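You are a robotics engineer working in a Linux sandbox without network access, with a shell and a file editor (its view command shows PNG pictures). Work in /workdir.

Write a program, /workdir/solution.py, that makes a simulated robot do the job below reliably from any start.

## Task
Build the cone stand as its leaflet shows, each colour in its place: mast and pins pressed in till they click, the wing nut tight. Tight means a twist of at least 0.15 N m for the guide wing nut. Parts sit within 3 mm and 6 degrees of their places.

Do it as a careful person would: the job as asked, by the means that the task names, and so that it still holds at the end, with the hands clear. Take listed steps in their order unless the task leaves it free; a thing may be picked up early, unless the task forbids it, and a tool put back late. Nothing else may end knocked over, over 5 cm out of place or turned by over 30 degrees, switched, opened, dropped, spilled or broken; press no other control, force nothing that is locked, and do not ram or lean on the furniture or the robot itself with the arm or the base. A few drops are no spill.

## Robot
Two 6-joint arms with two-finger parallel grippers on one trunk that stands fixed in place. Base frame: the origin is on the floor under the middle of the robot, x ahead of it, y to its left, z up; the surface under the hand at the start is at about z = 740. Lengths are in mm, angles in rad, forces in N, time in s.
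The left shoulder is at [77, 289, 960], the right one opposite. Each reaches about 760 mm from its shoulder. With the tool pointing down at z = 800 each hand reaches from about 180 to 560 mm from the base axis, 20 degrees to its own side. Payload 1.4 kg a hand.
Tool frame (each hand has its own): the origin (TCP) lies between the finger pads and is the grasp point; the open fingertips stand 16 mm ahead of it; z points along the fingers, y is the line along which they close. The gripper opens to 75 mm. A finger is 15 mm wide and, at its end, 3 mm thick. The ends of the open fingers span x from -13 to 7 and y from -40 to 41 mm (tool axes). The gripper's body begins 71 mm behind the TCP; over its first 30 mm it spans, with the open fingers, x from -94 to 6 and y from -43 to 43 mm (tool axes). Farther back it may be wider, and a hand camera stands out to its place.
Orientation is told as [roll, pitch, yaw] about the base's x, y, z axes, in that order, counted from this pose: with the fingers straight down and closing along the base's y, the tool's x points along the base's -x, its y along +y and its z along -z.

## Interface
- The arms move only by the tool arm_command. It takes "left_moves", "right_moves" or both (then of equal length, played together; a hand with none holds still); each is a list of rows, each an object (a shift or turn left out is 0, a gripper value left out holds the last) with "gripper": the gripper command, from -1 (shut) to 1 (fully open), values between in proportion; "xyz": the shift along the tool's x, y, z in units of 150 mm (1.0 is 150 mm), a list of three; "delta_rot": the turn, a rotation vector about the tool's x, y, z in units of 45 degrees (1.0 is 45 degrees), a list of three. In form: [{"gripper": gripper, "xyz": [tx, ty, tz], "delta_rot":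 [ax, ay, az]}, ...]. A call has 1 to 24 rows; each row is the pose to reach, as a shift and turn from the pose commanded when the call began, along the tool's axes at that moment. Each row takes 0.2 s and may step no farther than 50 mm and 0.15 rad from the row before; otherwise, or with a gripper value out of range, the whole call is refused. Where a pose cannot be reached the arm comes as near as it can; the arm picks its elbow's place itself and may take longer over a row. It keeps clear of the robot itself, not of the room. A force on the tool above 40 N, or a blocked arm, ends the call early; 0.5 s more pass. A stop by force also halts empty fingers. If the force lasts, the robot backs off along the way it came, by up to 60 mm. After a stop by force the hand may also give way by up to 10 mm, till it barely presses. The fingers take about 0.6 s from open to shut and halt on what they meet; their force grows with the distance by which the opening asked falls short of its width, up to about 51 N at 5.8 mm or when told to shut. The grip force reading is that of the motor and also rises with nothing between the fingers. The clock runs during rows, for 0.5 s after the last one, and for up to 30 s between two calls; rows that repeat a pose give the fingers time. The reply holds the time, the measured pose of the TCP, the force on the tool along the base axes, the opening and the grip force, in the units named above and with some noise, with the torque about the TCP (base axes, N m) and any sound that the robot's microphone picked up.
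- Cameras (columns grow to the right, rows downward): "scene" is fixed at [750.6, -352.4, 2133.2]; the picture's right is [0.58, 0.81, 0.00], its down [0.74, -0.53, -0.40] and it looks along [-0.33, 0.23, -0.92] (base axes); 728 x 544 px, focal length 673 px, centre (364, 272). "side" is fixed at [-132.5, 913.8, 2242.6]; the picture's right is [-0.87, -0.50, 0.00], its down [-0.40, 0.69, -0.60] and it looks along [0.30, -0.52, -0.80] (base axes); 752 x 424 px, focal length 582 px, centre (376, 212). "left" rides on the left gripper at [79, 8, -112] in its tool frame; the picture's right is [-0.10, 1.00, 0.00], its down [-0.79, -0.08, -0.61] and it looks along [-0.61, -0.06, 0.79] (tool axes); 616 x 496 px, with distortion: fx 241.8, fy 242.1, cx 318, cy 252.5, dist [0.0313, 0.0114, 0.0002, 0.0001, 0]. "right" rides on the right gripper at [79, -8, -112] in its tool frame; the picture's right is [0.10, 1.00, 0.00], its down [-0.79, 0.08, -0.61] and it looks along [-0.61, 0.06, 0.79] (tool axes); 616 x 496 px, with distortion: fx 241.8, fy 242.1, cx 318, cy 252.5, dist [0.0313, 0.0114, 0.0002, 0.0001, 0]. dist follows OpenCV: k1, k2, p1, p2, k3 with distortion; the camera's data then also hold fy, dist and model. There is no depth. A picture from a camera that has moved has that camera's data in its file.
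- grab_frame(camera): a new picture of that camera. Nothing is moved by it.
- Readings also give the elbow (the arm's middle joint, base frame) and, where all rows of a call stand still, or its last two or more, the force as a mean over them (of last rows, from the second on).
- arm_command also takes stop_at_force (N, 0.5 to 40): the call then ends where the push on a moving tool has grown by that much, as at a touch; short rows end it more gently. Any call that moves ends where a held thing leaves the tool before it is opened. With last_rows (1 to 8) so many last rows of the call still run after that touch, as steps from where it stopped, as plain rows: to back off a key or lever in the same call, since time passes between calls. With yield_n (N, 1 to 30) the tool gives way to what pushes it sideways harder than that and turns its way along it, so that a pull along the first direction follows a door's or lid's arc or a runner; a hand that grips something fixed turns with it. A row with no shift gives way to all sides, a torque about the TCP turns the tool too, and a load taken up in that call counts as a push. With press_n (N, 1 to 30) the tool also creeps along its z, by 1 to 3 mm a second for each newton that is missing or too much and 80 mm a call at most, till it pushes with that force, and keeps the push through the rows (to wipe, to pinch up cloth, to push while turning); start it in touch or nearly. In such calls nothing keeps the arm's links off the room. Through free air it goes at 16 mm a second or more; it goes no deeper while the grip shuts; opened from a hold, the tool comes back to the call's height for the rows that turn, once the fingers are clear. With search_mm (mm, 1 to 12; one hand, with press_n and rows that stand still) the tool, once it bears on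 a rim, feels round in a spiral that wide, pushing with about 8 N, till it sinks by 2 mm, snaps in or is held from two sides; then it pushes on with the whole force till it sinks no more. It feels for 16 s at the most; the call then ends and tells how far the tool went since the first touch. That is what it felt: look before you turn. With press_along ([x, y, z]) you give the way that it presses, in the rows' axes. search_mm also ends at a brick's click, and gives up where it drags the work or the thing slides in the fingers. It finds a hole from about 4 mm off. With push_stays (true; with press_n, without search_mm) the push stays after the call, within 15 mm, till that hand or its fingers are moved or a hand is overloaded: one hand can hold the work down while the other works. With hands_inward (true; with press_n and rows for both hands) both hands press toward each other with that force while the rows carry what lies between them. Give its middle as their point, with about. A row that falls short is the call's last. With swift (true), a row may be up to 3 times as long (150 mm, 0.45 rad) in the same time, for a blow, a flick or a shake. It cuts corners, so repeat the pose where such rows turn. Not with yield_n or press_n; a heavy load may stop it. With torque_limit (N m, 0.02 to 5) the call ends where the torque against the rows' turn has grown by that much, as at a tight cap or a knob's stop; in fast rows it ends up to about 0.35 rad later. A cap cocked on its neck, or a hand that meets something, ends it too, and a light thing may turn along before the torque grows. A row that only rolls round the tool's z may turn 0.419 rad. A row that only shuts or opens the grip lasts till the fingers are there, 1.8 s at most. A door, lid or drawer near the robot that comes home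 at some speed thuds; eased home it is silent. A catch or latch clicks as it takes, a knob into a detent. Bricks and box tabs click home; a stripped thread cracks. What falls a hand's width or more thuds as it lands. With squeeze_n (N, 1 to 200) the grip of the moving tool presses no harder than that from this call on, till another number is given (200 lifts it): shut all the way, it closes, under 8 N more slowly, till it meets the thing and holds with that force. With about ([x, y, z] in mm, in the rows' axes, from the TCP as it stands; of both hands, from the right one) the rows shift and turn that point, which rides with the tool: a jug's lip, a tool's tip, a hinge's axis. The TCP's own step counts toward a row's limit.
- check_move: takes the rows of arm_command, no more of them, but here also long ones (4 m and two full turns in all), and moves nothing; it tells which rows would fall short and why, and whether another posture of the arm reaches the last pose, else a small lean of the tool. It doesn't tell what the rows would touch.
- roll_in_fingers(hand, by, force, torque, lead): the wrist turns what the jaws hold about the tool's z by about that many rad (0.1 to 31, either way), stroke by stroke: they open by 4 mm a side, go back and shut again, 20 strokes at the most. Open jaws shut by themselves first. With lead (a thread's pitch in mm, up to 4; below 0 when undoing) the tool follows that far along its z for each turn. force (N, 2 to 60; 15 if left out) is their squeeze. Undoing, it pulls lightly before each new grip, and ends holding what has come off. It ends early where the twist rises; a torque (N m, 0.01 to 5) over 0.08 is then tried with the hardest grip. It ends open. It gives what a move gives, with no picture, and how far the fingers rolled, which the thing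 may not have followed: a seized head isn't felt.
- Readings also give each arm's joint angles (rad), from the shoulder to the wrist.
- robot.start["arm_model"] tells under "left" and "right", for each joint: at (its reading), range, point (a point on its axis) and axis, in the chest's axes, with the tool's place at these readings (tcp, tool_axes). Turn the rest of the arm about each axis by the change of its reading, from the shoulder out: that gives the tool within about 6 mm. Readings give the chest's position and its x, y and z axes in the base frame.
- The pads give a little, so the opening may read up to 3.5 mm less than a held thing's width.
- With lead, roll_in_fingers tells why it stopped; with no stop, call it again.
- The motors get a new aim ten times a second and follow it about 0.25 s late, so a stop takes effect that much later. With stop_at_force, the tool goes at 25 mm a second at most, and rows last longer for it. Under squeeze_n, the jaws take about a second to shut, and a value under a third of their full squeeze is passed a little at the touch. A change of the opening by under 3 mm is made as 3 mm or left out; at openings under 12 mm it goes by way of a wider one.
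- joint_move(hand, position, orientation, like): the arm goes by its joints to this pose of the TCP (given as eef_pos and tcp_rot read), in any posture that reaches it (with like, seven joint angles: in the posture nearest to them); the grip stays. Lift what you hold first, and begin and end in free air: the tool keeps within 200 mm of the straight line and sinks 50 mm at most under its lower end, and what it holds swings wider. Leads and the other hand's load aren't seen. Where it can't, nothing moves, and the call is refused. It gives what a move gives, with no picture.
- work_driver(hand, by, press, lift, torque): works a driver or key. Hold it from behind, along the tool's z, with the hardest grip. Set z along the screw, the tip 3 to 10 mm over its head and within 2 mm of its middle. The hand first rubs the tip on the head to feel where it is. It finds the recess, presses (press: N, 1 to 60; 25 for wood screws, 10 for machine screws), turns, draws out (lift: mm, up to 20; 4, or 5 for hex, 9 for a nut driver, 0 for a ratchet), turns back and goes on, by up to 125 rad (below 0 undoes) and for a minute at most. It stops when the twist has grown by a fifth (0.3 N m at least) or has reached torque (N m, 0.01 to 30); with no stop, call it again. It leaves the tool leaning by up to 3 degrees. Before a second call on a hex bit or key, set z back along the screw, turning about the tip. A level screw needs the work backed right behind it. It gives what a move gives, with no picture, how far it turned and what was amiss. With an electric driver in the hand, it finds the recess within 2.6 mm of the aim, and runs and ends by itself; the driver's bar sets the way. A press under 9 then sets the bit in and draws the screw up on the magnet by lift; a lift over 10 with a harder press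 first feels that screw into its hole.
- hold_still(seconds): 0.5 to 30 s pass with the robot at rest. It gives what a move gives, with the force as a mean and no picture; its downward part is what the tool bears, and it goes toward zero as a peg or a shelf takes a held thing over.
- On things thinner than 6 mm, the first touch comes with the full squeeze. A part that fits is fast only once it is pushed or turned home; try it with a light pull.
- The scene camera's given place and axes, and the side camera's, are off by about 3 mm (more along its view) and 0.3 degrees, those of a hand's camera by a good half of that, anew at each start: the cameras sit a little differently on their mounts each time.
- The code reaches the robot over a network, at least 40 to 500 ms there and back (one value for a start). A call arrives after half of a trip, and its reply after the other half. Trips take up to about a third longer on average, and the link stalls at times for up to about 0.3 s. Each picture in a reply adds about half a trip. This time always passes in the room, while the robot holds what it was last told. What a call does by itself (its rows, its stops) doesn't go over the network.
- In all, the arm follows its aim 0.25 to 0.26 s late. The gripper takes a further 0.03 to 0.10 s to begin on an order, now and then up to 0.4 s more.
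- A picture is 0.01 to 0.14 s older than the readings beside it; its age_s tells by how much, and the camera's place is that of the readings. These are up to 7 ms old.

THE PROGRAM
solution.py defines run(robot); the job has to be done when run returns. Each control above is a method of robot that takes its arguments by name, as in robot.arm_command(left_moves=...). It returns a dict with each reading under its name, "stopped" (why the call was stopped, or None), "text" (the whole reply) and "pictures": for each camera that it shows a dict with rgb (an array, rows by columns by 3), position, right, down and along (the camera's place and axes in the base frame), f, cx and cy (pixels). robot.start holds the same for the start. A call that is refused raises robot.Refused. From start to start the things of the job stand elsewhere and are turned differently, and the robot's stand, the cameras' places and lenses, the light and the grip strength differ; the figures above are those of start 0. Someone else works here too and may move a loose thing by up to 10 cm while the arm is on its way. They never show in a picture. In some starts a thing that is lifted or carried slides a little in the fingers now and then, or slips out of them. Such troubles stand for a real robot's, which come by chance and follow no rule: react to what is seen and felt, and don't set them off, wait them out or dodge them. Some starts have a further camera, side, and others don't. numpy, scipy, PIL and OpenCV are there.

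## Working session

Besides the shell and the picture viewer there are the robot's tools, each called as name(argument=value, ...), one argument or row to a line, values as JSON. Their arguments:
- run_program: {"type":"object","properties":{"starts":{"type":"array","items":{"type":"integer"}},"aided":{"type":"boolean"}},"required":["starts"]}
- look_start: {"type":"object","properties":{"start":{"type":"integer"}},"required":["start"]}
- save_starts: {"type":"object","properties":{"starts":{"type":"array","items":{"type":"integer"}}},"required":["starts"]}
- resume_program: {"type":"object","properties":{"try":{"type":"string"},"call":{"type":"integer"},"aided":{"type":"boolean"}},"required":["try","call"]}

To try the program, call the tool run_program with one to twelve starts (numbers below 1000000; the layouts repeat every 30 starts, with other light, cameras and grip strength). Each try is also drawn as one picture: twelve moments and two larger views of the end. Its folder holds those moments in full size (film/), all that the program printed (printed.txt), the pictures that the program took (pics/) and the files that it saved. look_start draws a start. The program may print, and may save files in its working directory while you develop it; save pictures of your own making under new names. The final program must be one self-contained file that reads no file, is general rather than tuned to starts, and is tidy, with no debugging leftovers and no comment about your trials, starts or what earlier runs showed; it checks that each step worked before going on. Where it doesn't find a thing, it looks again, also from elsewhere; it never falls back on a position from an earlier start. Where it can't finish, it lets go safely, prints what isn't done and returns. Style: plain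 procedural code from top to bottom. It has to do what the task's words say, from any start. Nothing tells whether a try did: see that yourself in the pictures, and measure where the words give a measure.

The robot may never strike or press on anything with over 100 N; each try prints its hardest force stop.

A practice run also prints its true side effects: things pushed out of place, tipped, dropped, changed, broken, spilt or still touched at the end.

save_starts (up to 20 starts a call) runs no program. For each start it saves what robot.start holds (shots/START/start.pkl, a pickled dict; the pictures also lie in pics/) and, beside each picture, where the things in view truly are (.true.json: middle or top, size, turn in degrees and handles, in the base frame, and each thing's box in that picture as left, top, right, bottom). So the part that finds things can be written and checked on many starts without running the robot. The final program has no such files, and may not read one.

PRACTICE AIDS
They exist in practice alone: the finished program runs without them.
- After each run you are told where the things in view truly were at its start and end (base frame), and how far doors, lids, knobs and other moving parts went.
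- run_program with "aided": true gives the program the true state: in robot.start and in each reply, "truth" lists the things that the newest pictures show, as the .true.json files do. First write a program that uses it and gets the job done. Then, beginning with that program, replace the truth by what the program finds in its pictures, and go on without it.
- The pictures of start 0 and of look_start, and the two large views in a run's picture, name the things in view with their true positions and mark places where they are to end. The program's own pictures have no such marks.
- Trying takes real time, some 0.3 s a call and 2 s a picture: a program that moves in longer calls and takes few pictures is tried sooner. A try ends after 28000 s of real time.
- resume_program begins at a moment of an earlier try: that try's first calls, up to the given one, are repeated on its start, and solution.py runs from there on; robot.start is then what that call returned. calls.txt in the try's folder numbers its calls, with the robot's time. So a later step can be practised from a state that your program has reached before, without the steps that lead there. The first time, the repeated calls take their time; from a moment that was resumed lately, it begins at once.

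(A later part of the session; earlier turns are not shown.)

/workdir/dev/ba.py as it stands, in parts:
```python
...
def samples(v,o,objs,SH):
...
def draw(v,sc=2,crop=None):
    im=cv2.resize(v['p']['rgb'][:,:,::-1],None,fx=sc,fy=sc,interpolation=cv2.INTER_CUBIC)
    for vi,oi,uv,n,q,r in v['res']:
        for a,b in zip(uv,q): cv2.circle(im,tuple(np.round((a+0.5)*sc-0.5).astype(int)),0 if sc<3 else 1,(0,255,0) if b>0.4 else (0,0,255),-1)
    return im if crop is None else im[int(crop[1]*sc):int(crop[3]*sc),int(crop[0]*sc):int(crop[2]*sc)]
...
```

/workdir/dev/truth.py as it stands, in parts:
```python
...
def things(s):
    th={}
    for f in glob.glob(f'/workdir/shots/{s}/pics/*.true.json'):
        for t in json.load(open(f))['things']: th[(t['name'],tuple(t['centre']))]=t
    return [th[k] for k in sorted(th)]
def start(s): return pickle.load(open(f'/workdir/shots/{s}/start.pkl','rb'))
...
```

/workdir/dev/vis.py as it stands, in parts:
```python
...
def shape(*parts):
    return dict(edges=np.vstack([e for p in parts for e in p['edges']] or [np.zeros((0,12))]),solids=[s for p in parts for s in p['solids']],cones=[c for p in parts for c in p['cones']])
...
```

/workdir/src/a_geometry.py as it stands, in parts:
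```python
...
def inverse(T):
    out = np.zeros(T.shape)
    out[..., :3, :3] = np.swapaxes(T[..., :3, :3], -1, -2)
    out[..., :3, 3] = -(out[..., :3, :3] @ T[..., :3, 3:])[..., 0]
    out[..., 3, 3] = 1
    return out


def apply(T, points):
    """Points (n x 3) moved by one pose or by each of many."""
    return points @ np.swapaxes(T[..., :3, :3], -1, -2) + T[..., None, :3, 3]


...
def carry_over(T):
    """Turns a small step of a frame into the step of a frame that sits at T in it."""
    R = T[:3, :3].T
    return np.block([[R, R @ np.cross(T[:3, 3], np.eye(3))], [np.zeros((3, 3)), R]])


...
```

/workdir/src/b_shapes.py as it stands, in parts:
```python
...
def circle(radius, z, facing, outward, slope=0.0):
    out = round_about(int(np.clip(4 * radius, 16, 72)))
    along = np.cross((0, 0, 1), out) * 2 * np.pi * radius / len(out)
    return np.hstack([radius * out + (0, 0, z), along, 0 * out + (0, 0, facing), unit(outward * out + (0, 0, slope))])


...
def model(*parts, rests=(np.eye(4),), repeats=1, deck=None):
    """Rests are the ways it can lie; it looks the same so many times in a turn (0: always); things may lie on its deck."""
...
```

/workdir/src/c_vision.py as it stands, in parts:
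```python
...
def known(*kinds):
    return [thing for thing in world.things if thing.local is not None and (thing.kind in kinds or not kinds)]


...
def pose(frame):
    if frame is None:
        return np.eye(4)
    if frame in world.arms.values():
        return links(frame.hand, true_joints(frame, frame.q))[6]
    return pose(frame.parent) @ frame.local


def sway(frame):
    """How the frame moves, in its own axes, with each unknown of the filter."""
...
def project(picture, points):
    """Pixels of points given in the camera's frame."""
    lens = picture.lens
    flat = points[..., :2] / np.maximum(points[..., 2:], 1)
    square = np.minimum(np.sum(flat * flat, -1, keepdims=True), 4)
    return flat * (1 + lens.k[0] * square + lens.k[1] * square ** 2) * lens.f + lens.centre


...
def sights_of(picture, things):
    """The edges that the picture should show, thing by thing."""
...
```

```bash
cd /workdir; cat src/c_vision.py
```

```text
# ---------------------------------------------------------------- the filter: arms, cameras and things

ARM_GUESS = np.array([[0, 0, 0, 0, 0, 0], [0, 0.15, 0.2, 0.3, 0.3, 0], [0.15, 0.07, 0.05, 0.03, 0.08, 0.04], [0] * 6]) * DEG
ARM_DOUBT = np.array([[1, 1.5, 1.5, 2, 2, 2], [0.001, 0.15, 0.2, 0.3, 0.3, 0.3], [0.06] * 6, [0.04, 0.04, 0.05, 0.06, 0.06, 0.08]]) * DEG
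PLAY = ARM_GUESS[2]


def doubt(along, about):
    """Six standard deviations from mm and degrees."""
    return np.r_[np.broadcast_to(along, 3), np.broadcast_to(about, 3) * DEG]


def reserve(sigmas):
    count = len(world.cov)
    world.cov = np.pad(world.cov, (0, len(sigmas)))
    world.cov[count:, count:] = np.diag(np.square(sigmas))
    return slice(count, count + len(sigmas))


def add_frame(local, sigmas, parent=None, **fields):
    frame = Record(local=local, parent=parent, slot=reserve(sigmas), **fields)
    world.frames.append(frame)
    return frame


def add_thing(kind, local=None, sigmas=np.zeros(6), parent=None):
    """Something with a shape. It has no pose till it is found."""
    thing = add_frame(local, sigmas, parent, kind=kind, model=MODELS[kind], built=False)
    world.things.append(thing)
    return thing


def known(*kinds):
    return [thing for thing in world.things if thing.local is not None and (thing.kind in kinds or not kinds)]


def put(thing, local, sigmas, parent=None):
    """Forgets what was known of the thing's pose and starts anew."""
    thing.local, thing.parent = local, parent
    world.cov[thing.slot], world.cov[:, thing.slot] = 0, 0
    loosen(thing, sigmas)


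def loosen(thing, sigmas):
    world.cov[thing.slot, thing.slot] += np.diag(np.square(sigmas))


def error_terms(arm, q):
    """What each row of an arm's errors is multiplied by: offset, sag, play, the rest."""
    return np.stack([1 + 0 * q, weight_torques(arm.hand, q), -arm.slack + 0 * q, 1 + 0 * q], -2)


def true_joints(arm, q):
    return q + np.sum(error_terms(arm, q) * arm.errors, -2)


def tool_at(arm, q):
    """Where the tool truly is when the joints read q."""
    return links(arm.hand, true_joints(arm, q))[6] @ arm.tool.local


def joints_for(arm, T):
    """The joint readings at which the tool truly is at T."""
    wanted = solve_joints(arm.hand, T @ inverse(arm.tool.local))
    q = 2 * wanted - true_joints(arm, wanted)
    return q + wanted - true_joints(arm, q)


def pose(frame):
    if frame is None:
        return np.eye(4)
    if frame in world.arms.values():
        return links(frame.hand, true_joints(frame, frame.q))[6]
    return pose(frame.parent) @ frame.local


def sway(frame):
    """How the frame moves, in its own axes, with each unknown of the filter."""
    if frame is None:
        return np.zeros((6, len(world.cov)))
    if frame in world.arms.values():
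        out = sway(None)
        J = np.kron(np.eye(2), pose(frame)[:3, :3].T) @ jacobian(frame.hand, true_joints(frame, frame.q))
        out[:, frame.slot] = np.hstack([J * term for term in error_terms(frame, frame.q)])
        return out
    out = carry_over(frame.local) @ sway(frame.parent)
    out[:, frame.slot] += np.eye(6)
    return out


def correct(change):
    for arm in world.arms.values():
        arm.errors = arm.errors + change[arm.slot].reshape(4, 6)
    for frame in world.frames:
        if frame.local is not None:
            frame.local = frame.local @ step_pose(change[frame.slot])


def attach(thing, parent):
    """From now on the thing moves with that parent."""
    local = inverse(pose(parent)) @ pose(thing)
    rows = sway(thing) - carry_over(local) @ sway(parent)
    world.cov[thing.slot] = rows @ world.cov
    world.cov[:, thing.slot] = world.cov @ rows.T
    thing.local, thing.parent = local, parent


def note(reply):
    """Takes in the readings of a reply."""
    for hand, arm in world.arms.items():
        T = shift(*reply[hand + '_eef_pos'])
        T[:3, :3] = Rotation.from_euler('xyz', reply[hand + '_tcp_rot']).as_matrix() @ turn(Y, np.pi)[:3, :3]
        q = solve_joints(hand, T)
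        if np.isnan(q).any():
            q = np.delete(reply[hand + '_joint angles'], 2)
        moved_by = q - arm.q
        arm.slack = np.clip(arm.slack + moved_by / PLAY, -1, 1)
        kept = np.exp(-np.linalg.norm(moved_by) / 0.6 - np.minimum(abs(moved_by) / (0.5 * DEG), 1) * 0.1)
        rest = slice(arm.slot.stop - 6, arm.slot.stop)
        arm.errors[3] *= kept
        world.cov[rest] *= kept[:, None]
        world.cov[:, rest] *= kept
        world.cov[rest, rest] += np.diag((1 - kept ** 2) * ARM_DOUBT[3] ** 2)
        arm.q, arm.opening = q, float(reply[hand + '_width'])
        arm.force = np.array(reply[hand + '_ft_force'], float)
        arm.moment = np.array(reply[hand + '_moment'], float)
        for side, tip in zip((1, -1), arm.fingers):
            tip.local = shift(y=side * arm.opening / 2) @ np.diag([1.0, side, 1, 1])
    return reply


def given_pose(data):
    u, _, v = np.linalg.svd(np.array([data['right'], data['down'], data['along']]).T)
    T = shift(*data['position'])
    T[:3, :3] = u @ v
    return T


def set_up(robot):
    world.__dict__.update(robot=robot, cov=np.zeros((0, 0)), frames=[], things=[], arms={}, cameras={},
                          random=np.random.default_rng(0))
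    for hand in SIDE:
        arm = Record(hand=hand, q=np.delete(robot.start[hand + '_joint angles'], 2), slack=np.zeros(6),
                     errors=ARM_GUESS.copy(), slot=reserve(ARM_DOUBT.ravel()), load=None)
        arm.tool = add_frame(np.eye(4), doubt(2.5, 1.5), arm)
        arm.fingers = [Record(model=MODELS['finger'], kind='finger') for _ in range(2)]
        world.arms[hand] = arm
    note(robot.start)
    for name, data in robot.start['pictures'].items():
        if name in SIDE:
            arm = world.arms[name]
            mount = inverse(links(name, arm.q)[6]) @ given_pose(data)
            world.cameras[name] = add_frame(mount, doubt(1.2, 0.15), arm.tool, gain=None)
        else:
            world.cameras[name] = add_frame(given_pose(data), doubt(3.0, 0.25), gain=None)
    add_thing('trunk', np.eye(4))


# ---------------------------------------------------------------- pictures

TABLE_RGB = np.array([92.0, 108.0, 133.0])
COLOURS = {  # mean and spread of log(red / green), log(blue / green) and log brightness
    'table': ((-0.15, 0.19, 4.76), (0.04, 0.05, 0.4)),
    'base': ((-0.02, -0.04, 4.85), (0.04, 0.05, 0.5)),
    'wood': ((0.22, -0.40, 4.8), (0.08, 0.14, 0.5)),
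    'cream': ((0.03, -0.11, 5.25), (0.04, 0.07, 0.35)),
    'paper': ((0.01, -0.02, 5.15), (0.04, 0.05, 0.4)),
    'red': ((1.05, 0.10, 4.3), (0.3, 0.15, 0.6)),
    'green': ((-0.55, -0.32, 4.5), (0.22, 0.13, 0.6)),
    'gold': ((0.28, -0.9, 4.5), (0.1, 0.3, 0.6)),
    'blue': ((-0.32, 0.6, 4.2), (0.13, 0.2, 0.6)),
    'white': ((0.0, 0.0, 4.95), (0.04, 0.05, 0.45)),
    'black': ((-0.02, 0.06, 3.8), (0.08, 0.1, 0.4)),
    'steel': ((0.0, 0.0, 4.6), (0.06, 0.08, 1.2)),
    'brass': ((0.2, -0.7, 4.5), (0.1, 0.3, 0.8)),
}


def project(picture, points):
    """Pixels of points given in the camera's frame."""
    lens = picture.lens
    flat = points[..., :2] / np.maximum(points[..., 2:], 1)
    square = np.minimum(np.sum(flat * flat, -1, keepdims=True), 4)
    return flat * (1 + lens.k[0] * square + lens.k[1] * square ** 2) * lens.f + lens.centre


def read_at(image, pixels):
    columns = np.clip(pixels[..., 0] + 0.5, 0, image.shape[1] - 1).astype(int)
    return image[np.clip(pixels[..., 1] + 0.5, 0, image.shape[0] - 1).astype(int), columns]


def in_sight(picture, points, pixels):
    """Inside the picture and not behind the robot."""
    return (points[..., Z] > 25) & (points[..., Z] < read_at(picture.depth, pixels))


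def hidden_by(thing, eye, points, shrink):
    """Which lines of sight pass through the thing."""
    T = inverse(pose(thing))
    eye, rays = apply(T, eye[None])[0], (points - eye) @ T[:3, :3].T
    shape = thing.model
    nearest = np.clip(rays @ (shape.middle - eye) / np.sum(rays * rays, 1), 0, 1)
    close = np.linalg.norm(eye + rays * nearest[:, None] - shape.middle, axis=1) < shape.radius
    toward = rays[close] @ shape.planes[:, :3].T
    meets = (shape.planes[:, 3] - shrink - shape.planes[:, :3] @ eye) / np.where(abs(toward) < 1e-9, 1e-9, toward)
    enters = np.maximum.reduceat(np.where(toward < 0, meets, 0), shape.firsts, 1)
    leaves = np.minimum.reduceat(np.where(toward > -1e-9, meets, 1), shape.firsts, 1)
    close[close] = (np.maximum(enters, 0) < np.minimum(leaves, 1)).any(1)
    return close


def robot_balls(arm):
    frames = links(arm.hand, true_joints(arm, arm.q))
    balls = hand_balls(arm.hand, arm.opening)
    centres, radii = arm_balls(frames)
    return np.vstack([apply(pose(arm.tool), balls[:, :3]), centres]), np.r_[balls[:, 3], radii]


def robot_depth(picture):
    """For each pixel, the depth from which on the robot hides things. The border counts as hidden."""
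    depth = np.full(picture.rgb.shape[:2], np.inf, np.float32)
    centres, radii = (np.concatenate(part) for part in zip(*map(robot_balls, world.arms.values())))
    centres = apply(inverse(picture.pose), centres)
    for i in np.argsort(-centres[:, Z]):
        x, y, z = centres[i]
        if z > radii[i] + 12 and np.hypot(x, y) < 1.7 * z + radii[i]:
            size = (radii[i] + 1.0) * picture.lens.f[0] * np.linalg.norm(centres[i]) / z ** 2 + 1
            cv2.circle(depth, [int(v) for v in project(picture, centres[i]).round()], int(size + 0.5), z - radii[i], -1)
    depth[:4], depth[-4:], depth[:, :4], depth[:, -4:] = 0, 0, 0, 0
    return depth


def tints(rgb):
    logs = np.log(rgb + 8)
    return np.stack([logs[..., 0] - logs[..., 1], logs[..., 2] - logs[..., 1], logs.mean(-1)], -1)


def balance(picture):
    """Gains that give the table top, the commonest colour on the table's plane, its usual look."""
    camera = picture.camera
    tables = known('table')
    x, y = np.meshgrid(np.linspace(-1, 1, 36), np.linspace(-1, 1, 36))
    grid = np.c_[x.ravel(), y.ravel(), 0 * x.ravel()]
    spots = apply(pose(tables[0]), grid * (395, 410, 0)) if tables else grid * (320, 380, 0) + (540, -30, TABLE)
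    seen = apply(inverse(picture.pose), spots)
    pixels = project(picture, seen)
    free = in_sight(picture, seen, pixels)
    for thing in known():
        free[free] = ~hidden_by(thing, picture.pose[:3, 3], spots[free] + (0, 0, 1), -6 * (thing.kind != 'table'))
    if free.sum() < 30:
        return camera.gain if camera.gain is not None else np.ones(3)
    colours = read_at(cv2.blur(picture.rgb, (3, 3)), pixels[free])
    scaled = tints(colours) / (0.035, 0.045, 0.35)
    alike = np.linalg.norm(scaled[:, None] - scaled, axis=2) < 1
    camera.gain = TABLE_RGB / np.maximum(np.median(colours[alike[alike.sum(1).argmax()]], 0), 5)
    return camera.gain


def develop(name, data):
    lens = Record(f=np.array([data['f'], data.get('fy', data['f'])]), centre=np.array([data['cx'], data['cy']]),
                  k=data.get('dist', (0, 0)))
    camera = world.cameras[name]
    picture = Record(name=name, camera=camera, lens=lens, pose=pose(camera), rgb=data['rgb'].astype(np.float32), maps={})
    picture.depth = robot_depth(picture)
    picture.rgb *= balance(picture).astype(np.float32)
    picture.tints = tints(cv2.GaussianBlur(picture.rgb, (0, 0), 0.6))
    return picture


def photograph(*names):
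    return [develop(name, note(world.robot.grab_frame(camera=name))['pictures'][name]) for name in names]


def likeness(picture, colour, blur=0):
    """For each pixel, from 0 to 1, how well it has that colour."""
    if (colour, blur) not in picture.maps:
        mean, spread = np.array(COLOURS[colour], np.float32)
        picture.maps[colour, blur] = (cv2.GaussianBlur(likeness(picture, colour), (0, 0), blur) if blur else
                                      1 / (1 + (np.sum(np.square((picture.tints - mean) / spread), -1) / 6) ** 3))
    return picture.maps[colour, blur]


def grain(picture, blur=0):
    """Edges as vectors of twice their angle, of length 1 on a clear edge."""
    if blur not in picture.maps:
        if blur:
            picture.maps[blur] = cv2.GaussianBlur(grain(picture), (0, 0), blur) * np.float32(np.hypot(1, 0.9 * blur))
        else:
            gx, gy = (cv2.Scharr(picture.rgb, -1, dx, 1 - dx) / 32 for dx in (1, 0))
            peak = cv2.dilate(np.sum(gx * gx + gy * gy, -1), np.ones((3, 3))) + 60
            picture.maps[blur] = np.dstack([np.sum(gx * gx - gy * gy, -1), np.sum(2 * gx * gy, -1)]) / peak[..., None]
    return picture.maps[blur]


def outline(shape, eye, stride=1):
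    """Edge samples (point, step) for one or many places of the eye, and which of them face it."""
    edges = shape.edges[::stride]
    sight = unit(eye[..., None, :] - edges[:, :3])
    samples = [np.broadcast_to(edges[:, :6] * (1, 1, 1, stride, stride, stride), eye.shape[:-1] + (len(edges), 6))]
    facing = [np.maximum(np.sum(sight * edges[:, 6:9], -1), np.sum(sight * edges[:, 9:], -1)) > 0.12]
    for z0, r0, z1, r1 in shape.cones:
        count = int(np.clip((z1 - z0) / 1.5 / stride, 2, 40))
        u = (np.arange(count) + 0.5) / count
        cosine = (r0 + (r1 - r0) * (eye[..., Z] - z0) / (z1 - z0)) / np.maximum(np.hypot(eye[..., X], eye[..., Y]), 1e-6)
        for side in (1, -1):
            angle = np.arctan2(eye[..., Y], eye[..., X]) + side * np.arccos(np.clip(cosine, -1, 1))
            out = np.stack([np.cos(angle), np.sin(angle), 0 * angle], -1)[..., None, :]
            foot, rise = r0 * out + (0, 0, z0), (r1 - r0) * out + (0, 0, z1 - z0)
            samples.append(np.concatenate([foot + u[:, None] * rise, rise / count + 0 * u[:, None]], -1))
            facing.append(np.repeat((abs(cosine) < 0.98)[..., None], count, -1))
    return np.concatenate(samples, -2), np.concatenate(facing, -1)


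def colour_match(picture, shape, poses, blur=0, most=60):
    """For each pose, from -1 to 1, whether the shape's faces have their colours."""
    views = inverse(picture.pose) @ poses
    eyes = inverse(views)[:, None, :3, 3]
    total, weight = 0, 1e-6
    for colour, spots in shape.paint.items():
        spots = spots[::1 + len(spots) // most]
        facing = np.clip(np.sum(unit(eyes - spots[:, :3]) * spots[:, 3:], -1), 0, 0.6)
        facing *= 0.1 if colour == 'steel' and len(shape.paint) > 1 else 1
        points = apply(views, spots[:, :3])
        pixels = project(picture, points)
        counts = facing * in_sight(picture, points, pixels) * ~read_at(picture.taken, pixels)
        total = total + np.sum(counts * (2 * read_at(likeness(picture, colour, blur), pixels) - 1), 1)
        weight = weight + facing.sum(1)
    return total / weight


def edge_match(picture, shape, poses, blur=0):
    """For each pose, up to 1, whether the shape's edges are there."""
    views = inverse(picture.pose) @ poses
    samples, facing = outline(shape, inverse(views)[:, :3, 3], 1 + len(shape.edges) // 160)
    points = apply(views, samples[..., :3])
    pixels = project(picture, points)
    along = project(picture, apply(views, samples[..., :3] + samples[..., 3:])) - pixels
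< truncated lines 340-351 >
...g in things:
        view = inverse(picture.pose) @ pose(thing)
        for _, corners in thing.model.solids:
            points = apply(view, corners)
            if points[:, Z].min() > 20:
                cv2.fillConvexPoly(taken, cv2.convexHull(project(picture, points).round().astype(np.int32)), 1)
    picture.taken = taken > 0


def blur_for(picture, place, spread):
    """The blur that suits a search with this spread in mm."""
    pixels = spread * picture.lens.f[0] / np.linalg.norm(place - picture.pose[:3, 3])
    return (0, 1, 2, 4, 8)[np.searchsorted((1.2, 2.5, 5, 10), pixels)]


def match(pictures, shape, poses, spread=0.0):
    scores = 0
    for picture in pictures:
        blur = blur_for(picture, poses[0, :3, 3], spread)
        scores = scores + 0.5 * colour_match(picture, shape, poses, blur // 2) + edge_match(picture, shape, poses, blur)
    return scores / len(pictures)


def climb(score, spread, rounds=6, count=120):
    """The step, drawn ever more narrowly from this spread (a matrix), that scores best."""
    best = np.zeros(len(spread))
    for scale in 0.6 ** np.arange(rounds):
        steps = best + scale * world.random.normal(size=(count, spread.shape[1])) @ spread.T
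        steps[0] = best
        scores = score(steps, scale)
        order = np.argsort(-scores)
        best = steps[order[:1 if scale < 0.2 else 5]].mean(0)
    return best, scores[order[0]]


def root(cov):
    values, vectors = np.linalg.eigh(cov)
    return vectors * np.sqrt(np.maximum(values, 0))


def nudge(rows, step):
    """Corrects the filter's values, not its doubts, so that these rows make that step."""
    correct(world.cov @ rows.T @ np.linalg.lstsq(rows @ world.cov @ rows.T, step, rcond=1e-12)[0])


def aim_roughly(picture):
    """Finds the pose of a camera that may be off by many pixels."""
    rows = sway(picture.camera)
    spread = root(rows @ world.cov @ rows.T)
    angle = np.linalg.norm(spread[3:5]) + np.linalg.norm(spread[:2]) / 400
    if angle * picture.lens.f[0] < 5:
        return
    mark_taken(picture, ())
    marks = [(thing, inverse(picture.pose) @ pose(thing)) for thing in known()
             if thing.kind not in ('table', 'pin', 'washer', 'nut') and thing.model.paint]

    def score(steps, scale):
        cameras = picture.pose @ inverse(step_pose(steps))
        return sum(match([picture], thing.model, cameras @ view, 0.6 * scale * angle * np.linalg.norm(view[:3, 3]))
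                   for thing, view in marks)

    nudge(rows, climb(score, spread, rounds=7, count=200)[0])
    picture.pose = pose(picture.camera)


def edge_peaks(picture, pixels, normals, reach):
    """Offsets and strengths of the three clearest edges along each normal."""
    steps = np.arange(-2 * reach - 4, 2 * reach + 5) * 0.5
    profile = 0
    for aside in (-1, 0, 1):
        at = (pixels[:, None] + steps[:, None] * normals[:, None] + aside * normals[:, None, ::-1] * (-1, 1)).astype(np.float32)
        profile = profile + cv2.remap(picture.rgb, at[..., 0], at[..., 1], cv2.INTER_CUBIC, borderMode=cv2.BORDER_REPLICATE) / 3
    taps = np.arange(-3, 4) * 0.5
    kernel = taps * np.exp(-taps ** 2 / 0.845)
    slope = np.linalg.norm(cv2.filter2D(profile, -1, (kernel / (kernel @ taps))[None].astype(np.float32)), axis=2)[:, 3:-3]
    before, here, after = slope[:, :-2], slope[:, 1:-1], slope[:, 2:]
    peaks = np.where((here > before) & (here >= after), here, 0)
    offsets = steps[4:-4] + 0.25 * (before - after) / np.minimum(before - 2 * here + after, -1e-6)
    order = np.argsort(-peaks, 1)[:, :3]
    return np.take_along_axis(offsets, order, 1), np.take_along_axis(peaks, order, 1)


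def trace(sight):
    """Pixels, normals and weights of a sight's samples, and how they move with the thing's pose."""
    view = sight.view @ step_pose(sight.step)
    points = sight.samples[:, :3]
    seen = apply(view, points)
    pixels = project(sight.picture, seen)
    along = project(sight.picture, apply(view, points + sight.samples[:, 3:])) - pixels
    normals = unit(along[:, ::-1] * (1, -1))
    moves = np.stack([np.sum((project(sight.picture, seen + 0.01 * axis) - pixels) * normals, 1) / 0.01
                      for axis in view[:3, :3].T], 1)
    sight.pixels, sight.normals, sight.weights = pixels, normals, np.minimum(np.linalg.norm(along, axis=1) / 2, 1)
    sight.moves = np.hstack([moves, np.cross(points, moves)])


def sights_of(picture, things):
    """The edges that the picture should show, thing by thing."""
    eye = picture.pose[:3, 3]
    marks = [(thing, pose(thing), sway(thing), np.eye(4)) for thing in things]
    arm = world.arms.get(picture.name)
    if arm and not arm.load and arm.opening > 20:
        marks += [(tip, pose(arm.tool), sway(arm.tool), tip.local) for tip in arm.fingers]
    sights = []
    for thing, T, rows, inner in marks:
        view = inverse(picture.pose) @ T
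        samples, facing = outline(thing.model, inverse(view @ inner)[:3, 3])
        samples = np.hstack([apply(inner, samples[:, :3]), samples[:, 3:] @ inner[:3, :3].T])
        if thing.kind != 'finger':
            seen = apply(view, samples[:, :3])
            facing &= in_sight(picture, seen, project(picture, seen)) & (abs(apply(T, samples[:, :3])[:, Z] - TABLE + 14) > 15.3)
        if facing.sum() >= 8:
            sights.append(Record(picture=picture, thing=thing, view=view, samples=samples[facing], step=np.zeros(6),
                                 rows=rows - carry_over(view) @ sway(picture.camera), points=apply(T, samples[facing, :3])))
    if not sights:
        return []
    points = np.vstack([sight.points for sight in sights])
    covered = np.any([hidden_by(thing, eye, points, 0.4) for thing in known()], 0)
    for sight, lost in zip(sights, np.split(covered, np.cumsum([len(sight.points) for sight in sights]))):
        sight.samples = sight.samples[~lost]
    return [sight for sight in sights if len(sight.samples) >= 8]


def sight_floor(sight):
    """The doubt that stays however many samples agree, since light and blur shift whole edges."""
    centre = sight.samples[:, :3].mean(0)
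    ray = centre - inverse(sight.view)[:3, 3]
    distance = np.linalg.norm(ray)
    spread = sight.pixels - sight.pixels.mean(0)
    size, width = np.sqrt(np.mean(spread ** 2)) + 1, np.mean(abs(np.sum(spread * sight.normals, 1))) + 1
    axes = shift(*centre)
    axes[:3, :3] = np.linalg.svd(ray[None])[2][::-1].T
    axes[:3, X] *= np.linalg.det(axes[:3, :3])
    across = distance / sight.picture.lens.f[0]
    floor = carry_over(inverse(axes)) * 0.2 * np.array([across, across, distance / width, 2 / size, 2 / size, 0.7 / size])
    return floor @ floor.T


def fit(pictures, things=None):
    """Fits the filter to pictures of one moment. Returns for each thing how well and how much it was seen."""
    things = known() if things is None else things
    sights = [sight for picture in pictures for sight in sights_of(picture, [t for t in things if t.kind not in ROUGH])]
    if not sights:
        return {}
    rows = np.vstack([sight.rows for sight in sights])
    prior = rows @ world.cov @ rows.T
    for i, sight in enumerate(sights):
        sight.block = slice(6 * i, 6 * i + 6)
        trace(sight)
        prior[sight.block, sight.block] += sight_floor(sight)
        sight.spread = np.sqrt(np.sum(sight.moves @ prior[sight.block, sight.block] * sight.moves, 1)).clip(0.5, 5)
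        sight.trusted = True
    scales = [scale for scale in (1, 0.6, 0.35, 0.2) if scale * max(sight.spread.max() for sight in sights) > 0.8] + [0, 0]
    for last, scale in enumerate(scales, 1 - len(scales)):
        for sight in sights:
            trace(sight)
            sight.kernel = np.maximum(scale * sight.spread, 0.55)[:, None]
            offsets, strengths = edge_peaks(sight.picture, sight.pixels, sight.normals, int(2 * sight.kernel.max() + 1.5))
            sight.offsets = offsets + (sight.moves @ sight.step)[:, None]
            sight.merits = np.clip((strengths - 3) / 10, 0, 1) * strengths / np.maximum(strengths[:, :1], 1e-6)
        for _ in range(3):
            certainty, pull = np.zeros(prior.shape), np.zeros(len(prior))
            for sight in sights:
                odds = sight.merits * np.exp(-0.5 * ((sight.offsets - (sight.moves @ sight.step)[:, None]) / sight.kernel) ** 2)
                odds /= odds.sum(1, keepdims=True) + 0.1
                sight.quality = odds.sum(1) @ sight.weights / (sight.weights.sum() + 1e-6)
                sight.trusted &= last < 0 or sight.quality > 0.33
                weights = sight.trusted * 0.3 * sight.weights / sight.kernel[:, 0] ** 2
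                certainty[sight.block, sight.block] = sight.moves.T @ (sight.moves * (weights * odds.sum(1))[:, None])
                pull[sight.block] = sight.moves.T @ (weights * np.sum(odds * sight.offsets, 1))
            system = np.eye(len(prior)) + certainty @ prior
            lever = np.linalg.solve(system, pull)
            for sight in sights:
                sight.step = prior[sight.block] @ lever
    gain = world.cov @ rows.T
    correct(gain @ lever)
    world.cov -= gain @ np.linalg.solve(system, certainty) @ gain.T
    world.cov = (world.cov + world.cov.T) / 2
    verdicts = {}
    for picture in pictures:
        picture.pose, picture.sights = pose(picture.camera), [sight for sight in sights if sight.picture is picture]
    for sight in sights:
        good, amount = verdicts.get(sight.thing, (0, 0))
        verdicts[sight.thing] = (good + sight.quality * sight.weights.sum(), amount + sight.weights.sum())
    return {thing: (good / (amount + 1e-6), amount) for thing, (good, amount) in verdicts.items()}


ROUGH = ('table', 'leaflet', 'neighbours', 'trunk')


# ---------------------------------------------------------------- searching

def floor_under(points, without=None):
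    """The height of the table, or of the deck that lies on it, under these points."""
    height = np.full(points.shape[:-1], TABLE)
    for thing in known():
        if thing.model.deck and thing is not without:
            half_x, half_y, top = thing.model.deck
            local = apply(inverse(pose(thing)), points)
            height = np.where((abs(local[..., X]) < half_x) & (abs(local[..., Y]) < half_y), TABLE + top, height)
    return height


def laid_down(thing, poses):
    """The poses, raised or lowered till the thing touches what is under it."""
    skin = apply(poses, thing.model.skin)
    floor = TABLE if thing.model.deck or thing.kind in ROUGH else floor_under(skin, thing)
    return shift(z=np.max(floor - skin[..., Z], -1) - 30 * (thing.kind == 'table')) @ poses


def search(thing, pictures, centre, radius, rests=None, yaws=None, seeds=6):
    """Looks for the thing lying about. Returns the best score, pose and its doubts, or None."""
    shape = thing.model
    centred = shift(*-shape.middle)
    pitch = float(np.clip(shape.radius / 9, 3, 12)) if thing.kind not in ('mast', 'guide', 'rack', 'pin') else 5.0
    x, y = np.meshgrid(*[np.arange(-r, r + 1, pitch) for r in np.broadcast_to(radius, 2)])
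    places = np.c_[x.ravel(), y.ravel(), 0 * x.ravel()] + (*centre[:2], 0)
    places[:, Z] = TABLE if shape.deck or thing.kind in ROUGH else floor_under(places, thing)
    others = [other for other in known() if other is not thing and other.kind != 'table']
    for picture in pictures:
        mark_taken(picture, [other for other in others if shape.deck or not other.model.deck])
    found = []
    for rest in shape.rests if rests is None else rests:
        period = 2 * np.pi / (1 if abs(rest[Z, Z]) < 0.999 else shape.repeats or 1e9)
        turns = np.arange(0, period, np.clip(1.3 * pitch / shape.radius, 3 * DEG, 20 * DEG)) if yaws is None else yaws
        lying = shift(z=-apply(rest @ centred, shape.skin)[:, Z].min() - 30 * (thing.kind == 'table')) @ rest @ centred
        height = (lying @ np.r_[shape.middle, 1])[Z]
        fits = 0
        for picture in pictures:
            points = apply(inverse(picture.pose), places + (0, 0, height))
            size = int(np.clip(0.3 * shape.radius * picture.lens.f[0] / points[:, Z].mean(), 2, 12))
            fits = fits + read_at(cv2.dilate(likeness(picture, next(iter(shape.paint)), 1) * ~picture.taken,
                                             np.ones((size, size))), project(picture, points))
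        likely = places[fits > 0.4 * fits.max()]
        likely = likely[world.random.permutation(len(likely))[:6000]]
        for yaw in turns if len(likely) else ():
            poses = shift(*likely.T) @ turn(Z, yaw) @ lying
            scores = sum(colour_match(picture, shape, poses, blur_for(picture, likely[0], pitch / 2), 24) for picture in pictures)
            poses = poses[np.argsort(-scores)[:30 + 1500 // len(turns)]]
            scores = match(pictures, shape, poses, pitch / 2)
            found += [(scores[i], poses[i], rest, height) for i in np.argsort(-scores)[:3 + 40 // len(turns)]]
    chosen = []
    for _, T, rest, height in sorted(found, key=lambda entry: -entry[0]):
        if len(chosen) < seeds and all(mismatch(shape, T, other) > 0.35 * min(shape.radius, 60) for other, _, _ in chosen):
            chosen.append((T, rest, height))
    return max((settle_guess(thing, pictures, *guess, pitch) for guess in chosen), key=lambda entry: entry[0], default=None)


def mismatch(shape, A, B):
    """How far apart two poses of a shape are."""
    return np.linalg.norm(apply(A, shape.skin[::5]) - apply(B, shape.skin[::5]), axis=1).mean()


def settle_guess(thing, pictures, T, rest, height, pitch):
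    """Refines a guess. A thing may lean where it lies at the edge of a deck."""
    shape = thing.model
    middle = shift(*apply(T, shape.middle[None])[0])
    around = floor_under(apply(T, shape.skin[None] + 4 * round_about(4)[:, None]), thing)
    leans = (np.ptp(around) > 0 and thing.kind != 'mast' or thing.kind == 'nut') and not shape.deck and thing.kind not in ROUGH
    spread = doubt((0.7 * pitch, 0.7 * pitch, 0), (10 * leans, 10 * leans, np.clip(50 * pitch / shape.radius, 2, 12)))

    def poses(steps):
        return laid_down(thing, middle @ step_pose(steps) @ inverse(middle) @ T)

    def score(steps, scale):
        tried = poses(steps)
        centres = apply(tried, shape.middle[None])[:, 0]
        propped = np.maximum(centres[:, Z] - height - floor_under(centres, thing), 0) * leans
        return match(pictures, shape, tried, 0.7 * pitch * scale) - 0.01 * propped - 0.1 * np.hypot(steps[:, 3], steps[:, 4])

    step, best = climb(score, np.diag(spread), rounds=7 if leans else 5)
    tilted = np.hypot(step[3], step[4]) > 5 * DEG or thing.kind == 'nut'
    step[3:5] *= tilted
    T = poses(step[None])[0]
    lean = 6 if tilted else 3 if leans else 0.15
    sigmas = doubt((2, 2, 0.1 + lean / 4), (lean, lean, np.clip(150 / shape.radius, 1, 6)))
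    return best, T, np.concatenate([np.sqrt(T[:3, :3].T ** 2 @ half ** 2) for half in (sigmas[:3], sigmas[3:])])
```

```bash
cd /workdir; sed -n 336,356p src/c_vision.py; cat dev/truth.py; cat dev/lib1.py; cat dev/t1.py; ls shots/0 shots/0/pics; cat dev/mont.py
```

```text
    samples, facing = outline(shape, inverse(views)[:, :3, 3], 1 + len(shape.edges) // 160)
    points = apply(views, samples[..., :3])
    pixels = project(picture, points)
    along = project(picture, apply(views, samples[..., :3] + samples[..., 3:])) - pixels
    length = np.linalg.norm(along, axis=-1) + 1e-6
    edge = read_at(grain(picture, blur), pixels)
    agrees = (edge[..., 0] * (along[..., 1] ** 2 - along[..., 0] ** 2) - 2 * edge[..., 1] * along[..., 0] * along[..., 1])
    weight = facing * np.sqrt(length)
    counts = weight * in_sight(picture, points, pixels) * ~read_at(picture.taken, pixels)
    return np.sum(counts * np.clip(agrees / length ** 2, -0.3, 1), 1) / (weight.sum(1) + 1e-6)


def mark_taken(picture, things):
    """Marks the pixels that these things account for."""
    taken = np.zeros(picture.depth.shape, np.uint8)
    for thing in things:
        view = inverse(picture.pose) @ pose(thing)
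        for _, corners in thing.model.solids:
            points = apply(view, corners)
            if points[:, Z].min() > 20:
                cv2.fillConvexPoly(taken, cv2.convexHull(project(picture, points).round().astype(np.int32)), 1)
import json,glob,pickle,numpy as np
def things(s):
    th={}
    for f in glob.glob(f'/workdir/shots/{s}/pics/*.true.json'):
        for t in json.load(open(f))['things']: th[(t['name'],tuple(t['centre']))]=t
    return [th[k] for k in sorted(th)]
def start(s): return pickle.load(open(f'/workdir/shots/{s}/start.pkl','rb'))
def one(s,n): return [t for t in things(s) if t['name']==n][0]
import cv2, pickle
S={};LOG=[]
def rpy2R(r): return Rot.from_euler('xyz',r).as_matrix()@R0
def joints(h): return np.delete(np.array(S['r'][h+'_joint angles'],float),2)
def pose(h): return frame(rpy2R(S['r'][h+'_tcp_rot']),S['r'][h+'_eef_pos'])
def init(robot):
    S['robot']=robot; S['r']=robot.start
    S['cmd']={h:pose(h) for h in SIDE}
def send(h,Ts,grip=None,**kw):
    for i in range(0,len(Ts),24):
        Ci=np.linalg.inv(S['cmd'][h]);rows=[]
        for T in Ts[i:i+24]:
            D=Ci@T;rows.append({'xyz':list(D[:3,3]/150),'delta_rot':list(Rot.from_matrix(D[:3,:3]).as_rotvec()/(np.pi/4))})
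            if grip is not None: rows[-1]['gripper']=grip
        S['r']=S['robot'].arm_command(**{h+'_moves':rows},**kw);S['cmd'][h]=T
        if S['r']['stopped'] or 'out of reach' in S['r']['text']:
            print('STOP',S['r']['stopped'],[l for l in S['r']['text'].split('\n') if 'reach' in l]);S['cmd'][h]=pose(h);return False
    return True
def move(h,T,grip=None,step=35,astep=0.12,**kw):
    C=S['cmd'][h];d=T[:3,3]-C[:3,3];rv=Rot.from_matrix(C[:3,:3].T@T[:3,:3]).as_rotvec()
    n=int(max(1,np.ceil(np.linalg.norm(d)/step),np.ceil(np.linalg.norm(rv)/astep)))
    Ts=[frame(C[:3,:3]@Rot.from_rotvec(rv*(i+1)/n).as_matrix(),C[:3,3]+d*(i+1)/n) for i in range(n)]
    if min(margin(ik(h,t)) for t in Ts)<0.02: print('unreachable',T[:3,3]);return False
    return send(h,Ts+[T],grip,**kw)
def snap(h,tag=''):
    p=S['robot'].grab_frame(camera=h)['pictures'][h]
    LOG.append(dict(h=h,tag=tag,pic=p,r={k:v for k,v in S['r'].items() if k not in('pictures',)},cmd=dict(S['cmd'])))
def dump(): pickle.dump(LOG,open('log.pkl','wb'))
import sys,time
exec(open('../src/a_geometry.py').read()+open('../src/b_shapes.py').read())
import kin
q=np.random.default_rng(0).uniform(.3,1.2,(5,6))
for h in SIDE:
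    T=links(h,q)[-1];print(abs(T[0]-kin.fk(h,q[0])).max(),abs(solve_joints(h,T)-q).max(),weight_torques(h,q)[0].round(2))
print(abs(tool_pose((1,2,3),.3,.4)-kin.tool((1,2,3),.3,.4)).max())
A=step_pose(np.array([10,20,30,.3,.2,-.5]));d=np.array([1,2,3,.01,.02,-.01])*1e-3
print(pose_step(inverse(A)@step_pose(d)@A),carry_over(A)@d)
for k,m in MODELS.items(): print(k,len(m.edges),len(m.skin),len(m.planes),{c:len(s) for c,s in m.paint.items()},m.middle,round(m.radius))
print(len(hand_balls('left',20)))
print(MODELS['collar'].planes)
shots/0:
pics
start.pkl

shots/0/pics:
000_left.json
000_left.png
000_left.true.json
000_right.json
000_right.png
000_right.true.json
000_scene.json
000_scene.png
000_scene.true.json
000_side.json
000_side.png
000_side.true.json
import cv2,numpy as np,sys
def mont(ims,cols,w=None):
    h=max(i.shape[0] for i in ims); W=max(i.shape[1] for i in ims)
    rows=(len(ims)+cols-1)//cols
    out=np.zeros((rows*h,cols*W,3),np.uint8)
    for k,i in enumerate(ims):
        r,c=divmod(k,cols); out[r*h:r*h+i.shape[0],c*W:c*W+i.shape[1]]=i
    return out
if __name__=='__main__':
    out=sys.argv[1]; cols=int(sys.argv[2]); sc=float(sys.argv[3])
    ims=[]
    for f in sys.argv[4:]:
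        i=cv2.imread(f); i=cv2.resize(i,None,fx=sc,fy=sc,interpolation=cv2.INTER_AREA if sc<1 else cv2.INTER_CUBIC)
        cv2.putText(i,f[-32:],(3,14),0,0.45,(0,255,255),1); ims.append(i)
    cv2.imwrite(out,mont(ims,cols))
```

View /workdir/start0/pics/000_scene.png

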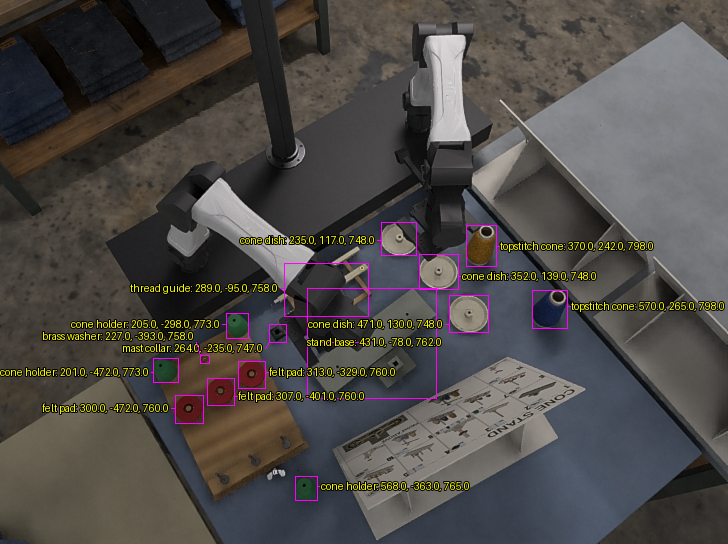

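```bash
cd /workdir; cat > dev/off.py <<'EOF'
"""offline helpers: exec the program's sources, draw outlines"""
import sys,time,pickle,glob,json,os
import numpy as np
def load(*names):
    g=sys.modules['__main__'].__dict__
    for n in names:
        f=glob.glob(f'/workdir/src/{n}_*.py')[0]
        exec(compile(open(f).read(),f,'exec'),g)
    exec(compile(open('/workdir/dev/draw.py').read(),'draw.py','exec'),g)
class Still:
    Refused=Exception
    def __init__(s,start): s.start=start
EOF
cat > dev/draw.py <<'EOF'
def drawn(picture,scale=2,things=None,crop=None,labels=True):
    im=np.clip(picture.rgb[...,::-1],0,255).astype(np.uint8)
    im=cv2.resize(im,None,fx=scale,fy=scale,interpolation=cv2.INTER_CUBIC)
    picture.pose_now=picture.pose
    for sight in sights_of(picture,known() if things is None else things):
        px=project(picture,apply(sight.view,sight.samples[:,:3]))
        px=(px+0.5)*scale-0.5
        for p in px: cv2.circle(im,(int(p[0]*16),int(p[1]*16)),8 if scale<3 else 12,(0,255,255) if sight.thing.kind!='finger' else (255,0,255),-1,cv2.LINE_AA,4)
        if labels: cv2.putText(im,sight.thing.kind,(int(px[:,0].mean()),int(px[:,1].min())-3),0,0.4,(0,255,0),1)
    for t in known('table','leaflet'):
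        v=inverse(picture.pose)@pose(t); p=apply(v,t.model.edges[:,:3]); p=p[p[:,2]>30]
        for p in (project(picture,p)+0.5)*scale-0.5: cv2.circle(im,(int(p[0]),int(p[1])),1,(255,255,0),-1)
    return im
def rpy(T): return np.round(Rotation.from_matrix(T[:3,:3]).as_euler('xyz')/DEG,1)
def show(T): return f'{np.round(T[:3,3],1)} {rpy(T)}'
def sig(frame,rel=None):
    rows=sway(frame)
    if rel is not None: rows=rows-carry_over(inverse(pose(rel))@pose(frame))@sway(rel)
    s=np.sqrt(np.maximum(np.diag(rows@world.cov@rows.T),0)); return np.round(np.r_[s[:3],s[3:]/DEG],2)
EOF
cat > dev/s1.py <<'EOF'
from off import *
import truth
for s in range(30):
    st=truth.start(s)
    p=st['pictures']
    print(s,np.round(st['left_eef_pos']),np.round(st['right_eef_pos']),[ (n,np.round(p[n]['position']).astype(int).tolist(),round(p[n]['f']),p[n]['rgb'].shape[:2]) for n in p if n in('scene','side')])
print(truth.things(0))
EOF
cd dev; python3 s1.py
```

```text
0 [317. 106. 961.] [ 350. -180.  962.] [('scene', [751, -352, 2133], 673, (544, 728)), ('side', [-132, 914, 2243], 582, (424, 752))]
1 [ 258.   86. 1002.] [ 305. -301.  998.] [('scene', [202, -337, 1895], 508, (544, 728)), ('side', [-256, -1079, 2272], 582, (424, 752))]
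2 [316. 108. 962.] [ 267. -461.  960.] [('scene', [565, -65, 1873], 513, (544, 728)), ('side', [-102, 670, 1898], 582, (424, 752))]
3 [267.  61. 962.] [ 245. -488.  960.] [('scene', [465, 7, 1872], 516, (544, 728)), ('side', [105, -1063, 1080], 582, (424, 752))]
4 [311. 122. 962.] [ 253. -478. 1013.] [('scene', [210, -248, 1906], 714, (544, 728)), ('side', [217, 389, 1744], 448, (424, 752))]
5 [314. 110. 962.] [ 261. -468.  960.] [('scene', [617, -125, 2206], 747, (544, 728)), ('side', [97, 619, 1942], 582, (424, 752))]
6 [317. 302. 961.] [ 298. -401.  960.] [('scene', [247, 190, 1847], 589, (544, 728)), ('side', [1104, 611, 1909], 582, (424, 752))]
7 [344. 192. 962.] [ 305. -300.  961.] [('scene', [519, 230, 2171], 747, (544, 728)), ('side', [-16, -951, 1078], 582, (424, 752))]
8 [297. 263. 985.] [ 300. -398.  960.] [('scene', [606, 43, 2233], 747, (544, 728)), ('side', [-234, -927, 2178], 582, (424, 752))]
9 [308. 244. 961.] [ 398. -300.  962.] [('scene', [489, 222, 1863], 524, (544, 728)), ('side', [-773, 1320, 2308], 582, (424, 752))]
10 [ 254.  104. 1019.] [ 340. -199.  962.] [('scene', [783, -380, 2189], 747, (544, 728)), ('side', [-494, -1307, 1781], 582, (424, 752))]
11 [272. 285. 960.] [ 309. -373.  957.] [('scene', [-74, 412, 2128], 701, (544, 728)), ('side', [966, -95, 1590], 474, (424, 752))]
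12 [ 304.  134. 1013.] [ 256. -467. 1010.] [('scene', [172, -320, 1865], 671, (544, 728)), ('side', [878, 505, 1535], 477, (424, 752))]
13 [342. 198. 962.] [ 282. -436.  958.] [('scene', [126, 115, 1812], 624, (544, 728)), ('side', [-266, 718, 2263], 582, (424, 752))]
14 [263.  68. 984.] [ 304. -139.  994.] [('scene', [528, -167, 1853], 499, (544, 728)), ('side', [208, -873, 1486], 472, (424, 752))]
15 [322.  83. 962.] [ 245. -484. 1015.] [('scene', [3, 257, 2111], 707, (544, 728)), ('side', [679, -849, 1423], 396, (424, 752))]
16 [358. 298. 961.] [ 301. -402.  959.] [('scene', [305, 186, 2224], 579, (544, 728)), ('side', [-168, -1128, 2054], 582, (424, 752))]
17 [ 280.  181. 1005.] [ 276. -448.  960.] [('scene', [227, -102, 1850], 711, (544, 728)), ('side', [-178, 503, 1946], 582, (424, 752))]
18 [ 308.  244. 1012.] [ 302. -399.  958.] [('scene', [-74, 361, 2137], 702, (544, 728)), ('side', [894, -418, 1558], 434, (424, 752))]
19 [352. 178. 963.] [ 305. -300.  961.] [('scene', [564, 29, 2221], 747, (544, 728)), ('side', [31, -931, 1181], 582, (424, 752))]
20 [ 297.  152. 1011.] [ 278. -440. 1001.] [('scene', [569, 77, 1886], 574, (544, 728)), ('side', [335, 656, 1597], 486, (424, 752))]
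21 [327. 328. 961.] [ 307. -382.  986.] [('scene', [162, -137, 1852], 453, (544, 728)), ('side', [863, -396, 1629], 430, (424, 752))]
22 [330. 218. 961.] [ 275. -443.  994.] [('scene', [238, -343, 1851], 575, (544, 728)), ('side', [872, -832, 1393], 452, (424, 752))]
23 [ 305.  248. 1009.] [ 292. -419.  992.] [('scene', [163, 252, 1846], 658, (544, 728)), ('side', [920, -395, 1691], 386, (424, 752))]
24 [ 265.   61. 1004.] [ 248. -481.  997.] [('scene', [-7, 32, 2186], 747, (544, 728)), ('side', [976, 113, 1615], 476, (424, 752))]
25 [352. 175. 962.] [ 306. -303.  961.] [('scene', [397, 306, 1792], 503, (544, 728)), ('side', [-86, -834, 1184], 519, (424, 752))]
26 [346. 189. 962.] [ 276. -444.  960.] [('scene', [138, -218, 1792], 510, (544, 728)), ('side', [782, 491, 1616], 398, (424, 752))]
27 [322.  85. 963.] [ 252. -475.  980.] [('scene', [303, -186, 1901], 483, (544, 728)), ('side', [-184, 894, 2218], 582, (424, 752))]
28 [341. 198. 962.] [ 283. -437.  960.] [('scene', [-55, -80, 2181], 747, (544, 728)), ('side', [1239, 227, 1495], 515, (424, 752))]
29 [350. 181. 962.] [ 258. -465.  961.] [('scene', [440, -273, 1925], 491, (544, 728)), ('side', [-67, -1163, 2248], 582, (424, 752))]
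[{'name': 'brass washer', 'centre': [227.0, -393.0, 758.0], 'size': [18.0, 18.0, 2.0], 'yaw': 175.0, 'tilt': 0, 'foot_top_z': [757.0, 759.0]}, {'name': 'cone dish', 'centre': [235.0, 117.0, 748.0], 'size': [86.0, 86.0, 16.0], 'yaw': 106.0, 'tilt': 0, 'foot_top_z': [740.0, 756.0], 'box': [289, -2, 378, 98]}, {'name': 'cone dish', 'centre': [352.0, 139.0, 748.0], 'size': [86.0, 86.0, 16.0], 'yaw': -178.0, 'tilt': 0, 'foot_top_z': [740.0, 756.0], 'box': [323, 127, 389, 193]}, {'name': 'cone dish', 'centre': [471.0, 130.0, 748.0], 'size': [86.0, 86.0, 16.0], 'yaw': 180.0, 'tilt': 0, 'foot_top_z': [740.0, 756.0], 'box': [324, 213, 377, 256]}, {'name': 'cone holder', 'centre': [201.0, -472.0, 773.0], 'size': [44.0, 44.0, 50.0], 'yaw': 108.0, 'tilt': 0, 'foot_top_z': [748.0, 798.0]}, {'name': 'cone holder', 'centre': [205.0, -298.0, 773.0], 'size': [44.0, 44.0, 50.0], 'yaw': -157.0, 'tilt': 0, 'foot_top_z': [748.0, 798.0]}, {'name': 'cone holder', 'centre': [568.0, -363.0, 765.0], 'size': [44.0, 44.0, 50.0], 'yaw': -36.0, 'tilt': 0, 'foot_top_z': [740.0, 790.0], 'box': [82, 280, 123, 313]}, {'name': 'felt pad', 'centre': [300.0, -472.0, 760.0], 'size': [56.0, 53.0, 6.0], 'yaw': 175.0, 'tilt': 0, 'foot_top_z': [757.0, 763.0]}, {'name': 'felt pad', 'centre': [307.0, -401.0, 760.0], 'size': [56.0, 53.0, 6.0], 'yaw': 175.0, 'tilt': 0, 'foot_top_z': [757.0, 763.0]}, {'name': 'felt pad', 'centre': [313.0, -329.0, 760.0], 'size': [56.0, 53.0, 6.0], 'yaw': 175.0, 'tilt': 0, 'foot_top_z': [757.0, 763.0], 'box': [-7, 151, 19, 188]}, {'name': 'mast collar', 'centre': [264.0, -235.0, 747.0], 'size': [26.0, 26.0, 14.0], 'yaw': -93.0, 'tilt': 0, 'foot_top_z': [740.0, 754.0], 'box': [0, 95, 57, 128]}, {'name': 'stand base', 'centre': [431.0, -78.0, 762.0], 'size': [290.0, 140.0, 45.0], 'yaw':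 -87.0, 'tilt': 0, 'foot_top_z': [740.0, 785.0], 'box': [98, 166, 310, 263]}, {'name': 'thread guide', 'centre': [289.0, -95.0, 758.0], 'size': [216.0, 92.0, 12.0], 'yaw': -90.0, 'tilt': 0, 'foot_top_z': [752.0, 764.0], 'box': [28, 60, 239, 172]}, {'name': 'topstitch cone', 'centre': [231.0, 228.0, 798.0], 'size': [62.0, 59.0, 115.0], 'yaw': 128.0, 'tilt': 0, 'foot_top_z': [740.0, 855.0], 'box': [416, -14, 557, 66]}, {'name': 'topstitch cone', 'centre': [370.0, 242.0, 798.0], 'size': [62.0, 59.0, 115.0], 'yaw': -61.0, 'tilt': 0, 'foot_top_z': [740.0, 855.0], 'box': [410, 142, 490, 223]}, {'name': 'topstitch cone', 'centre': [570.0, 265.0, 798.0], 'size': [62.0, 59.0, 115.0], 'yaw': -121.0, 'tilt': 0, 'foot_top_z': [740.0, 855.0]}]
```

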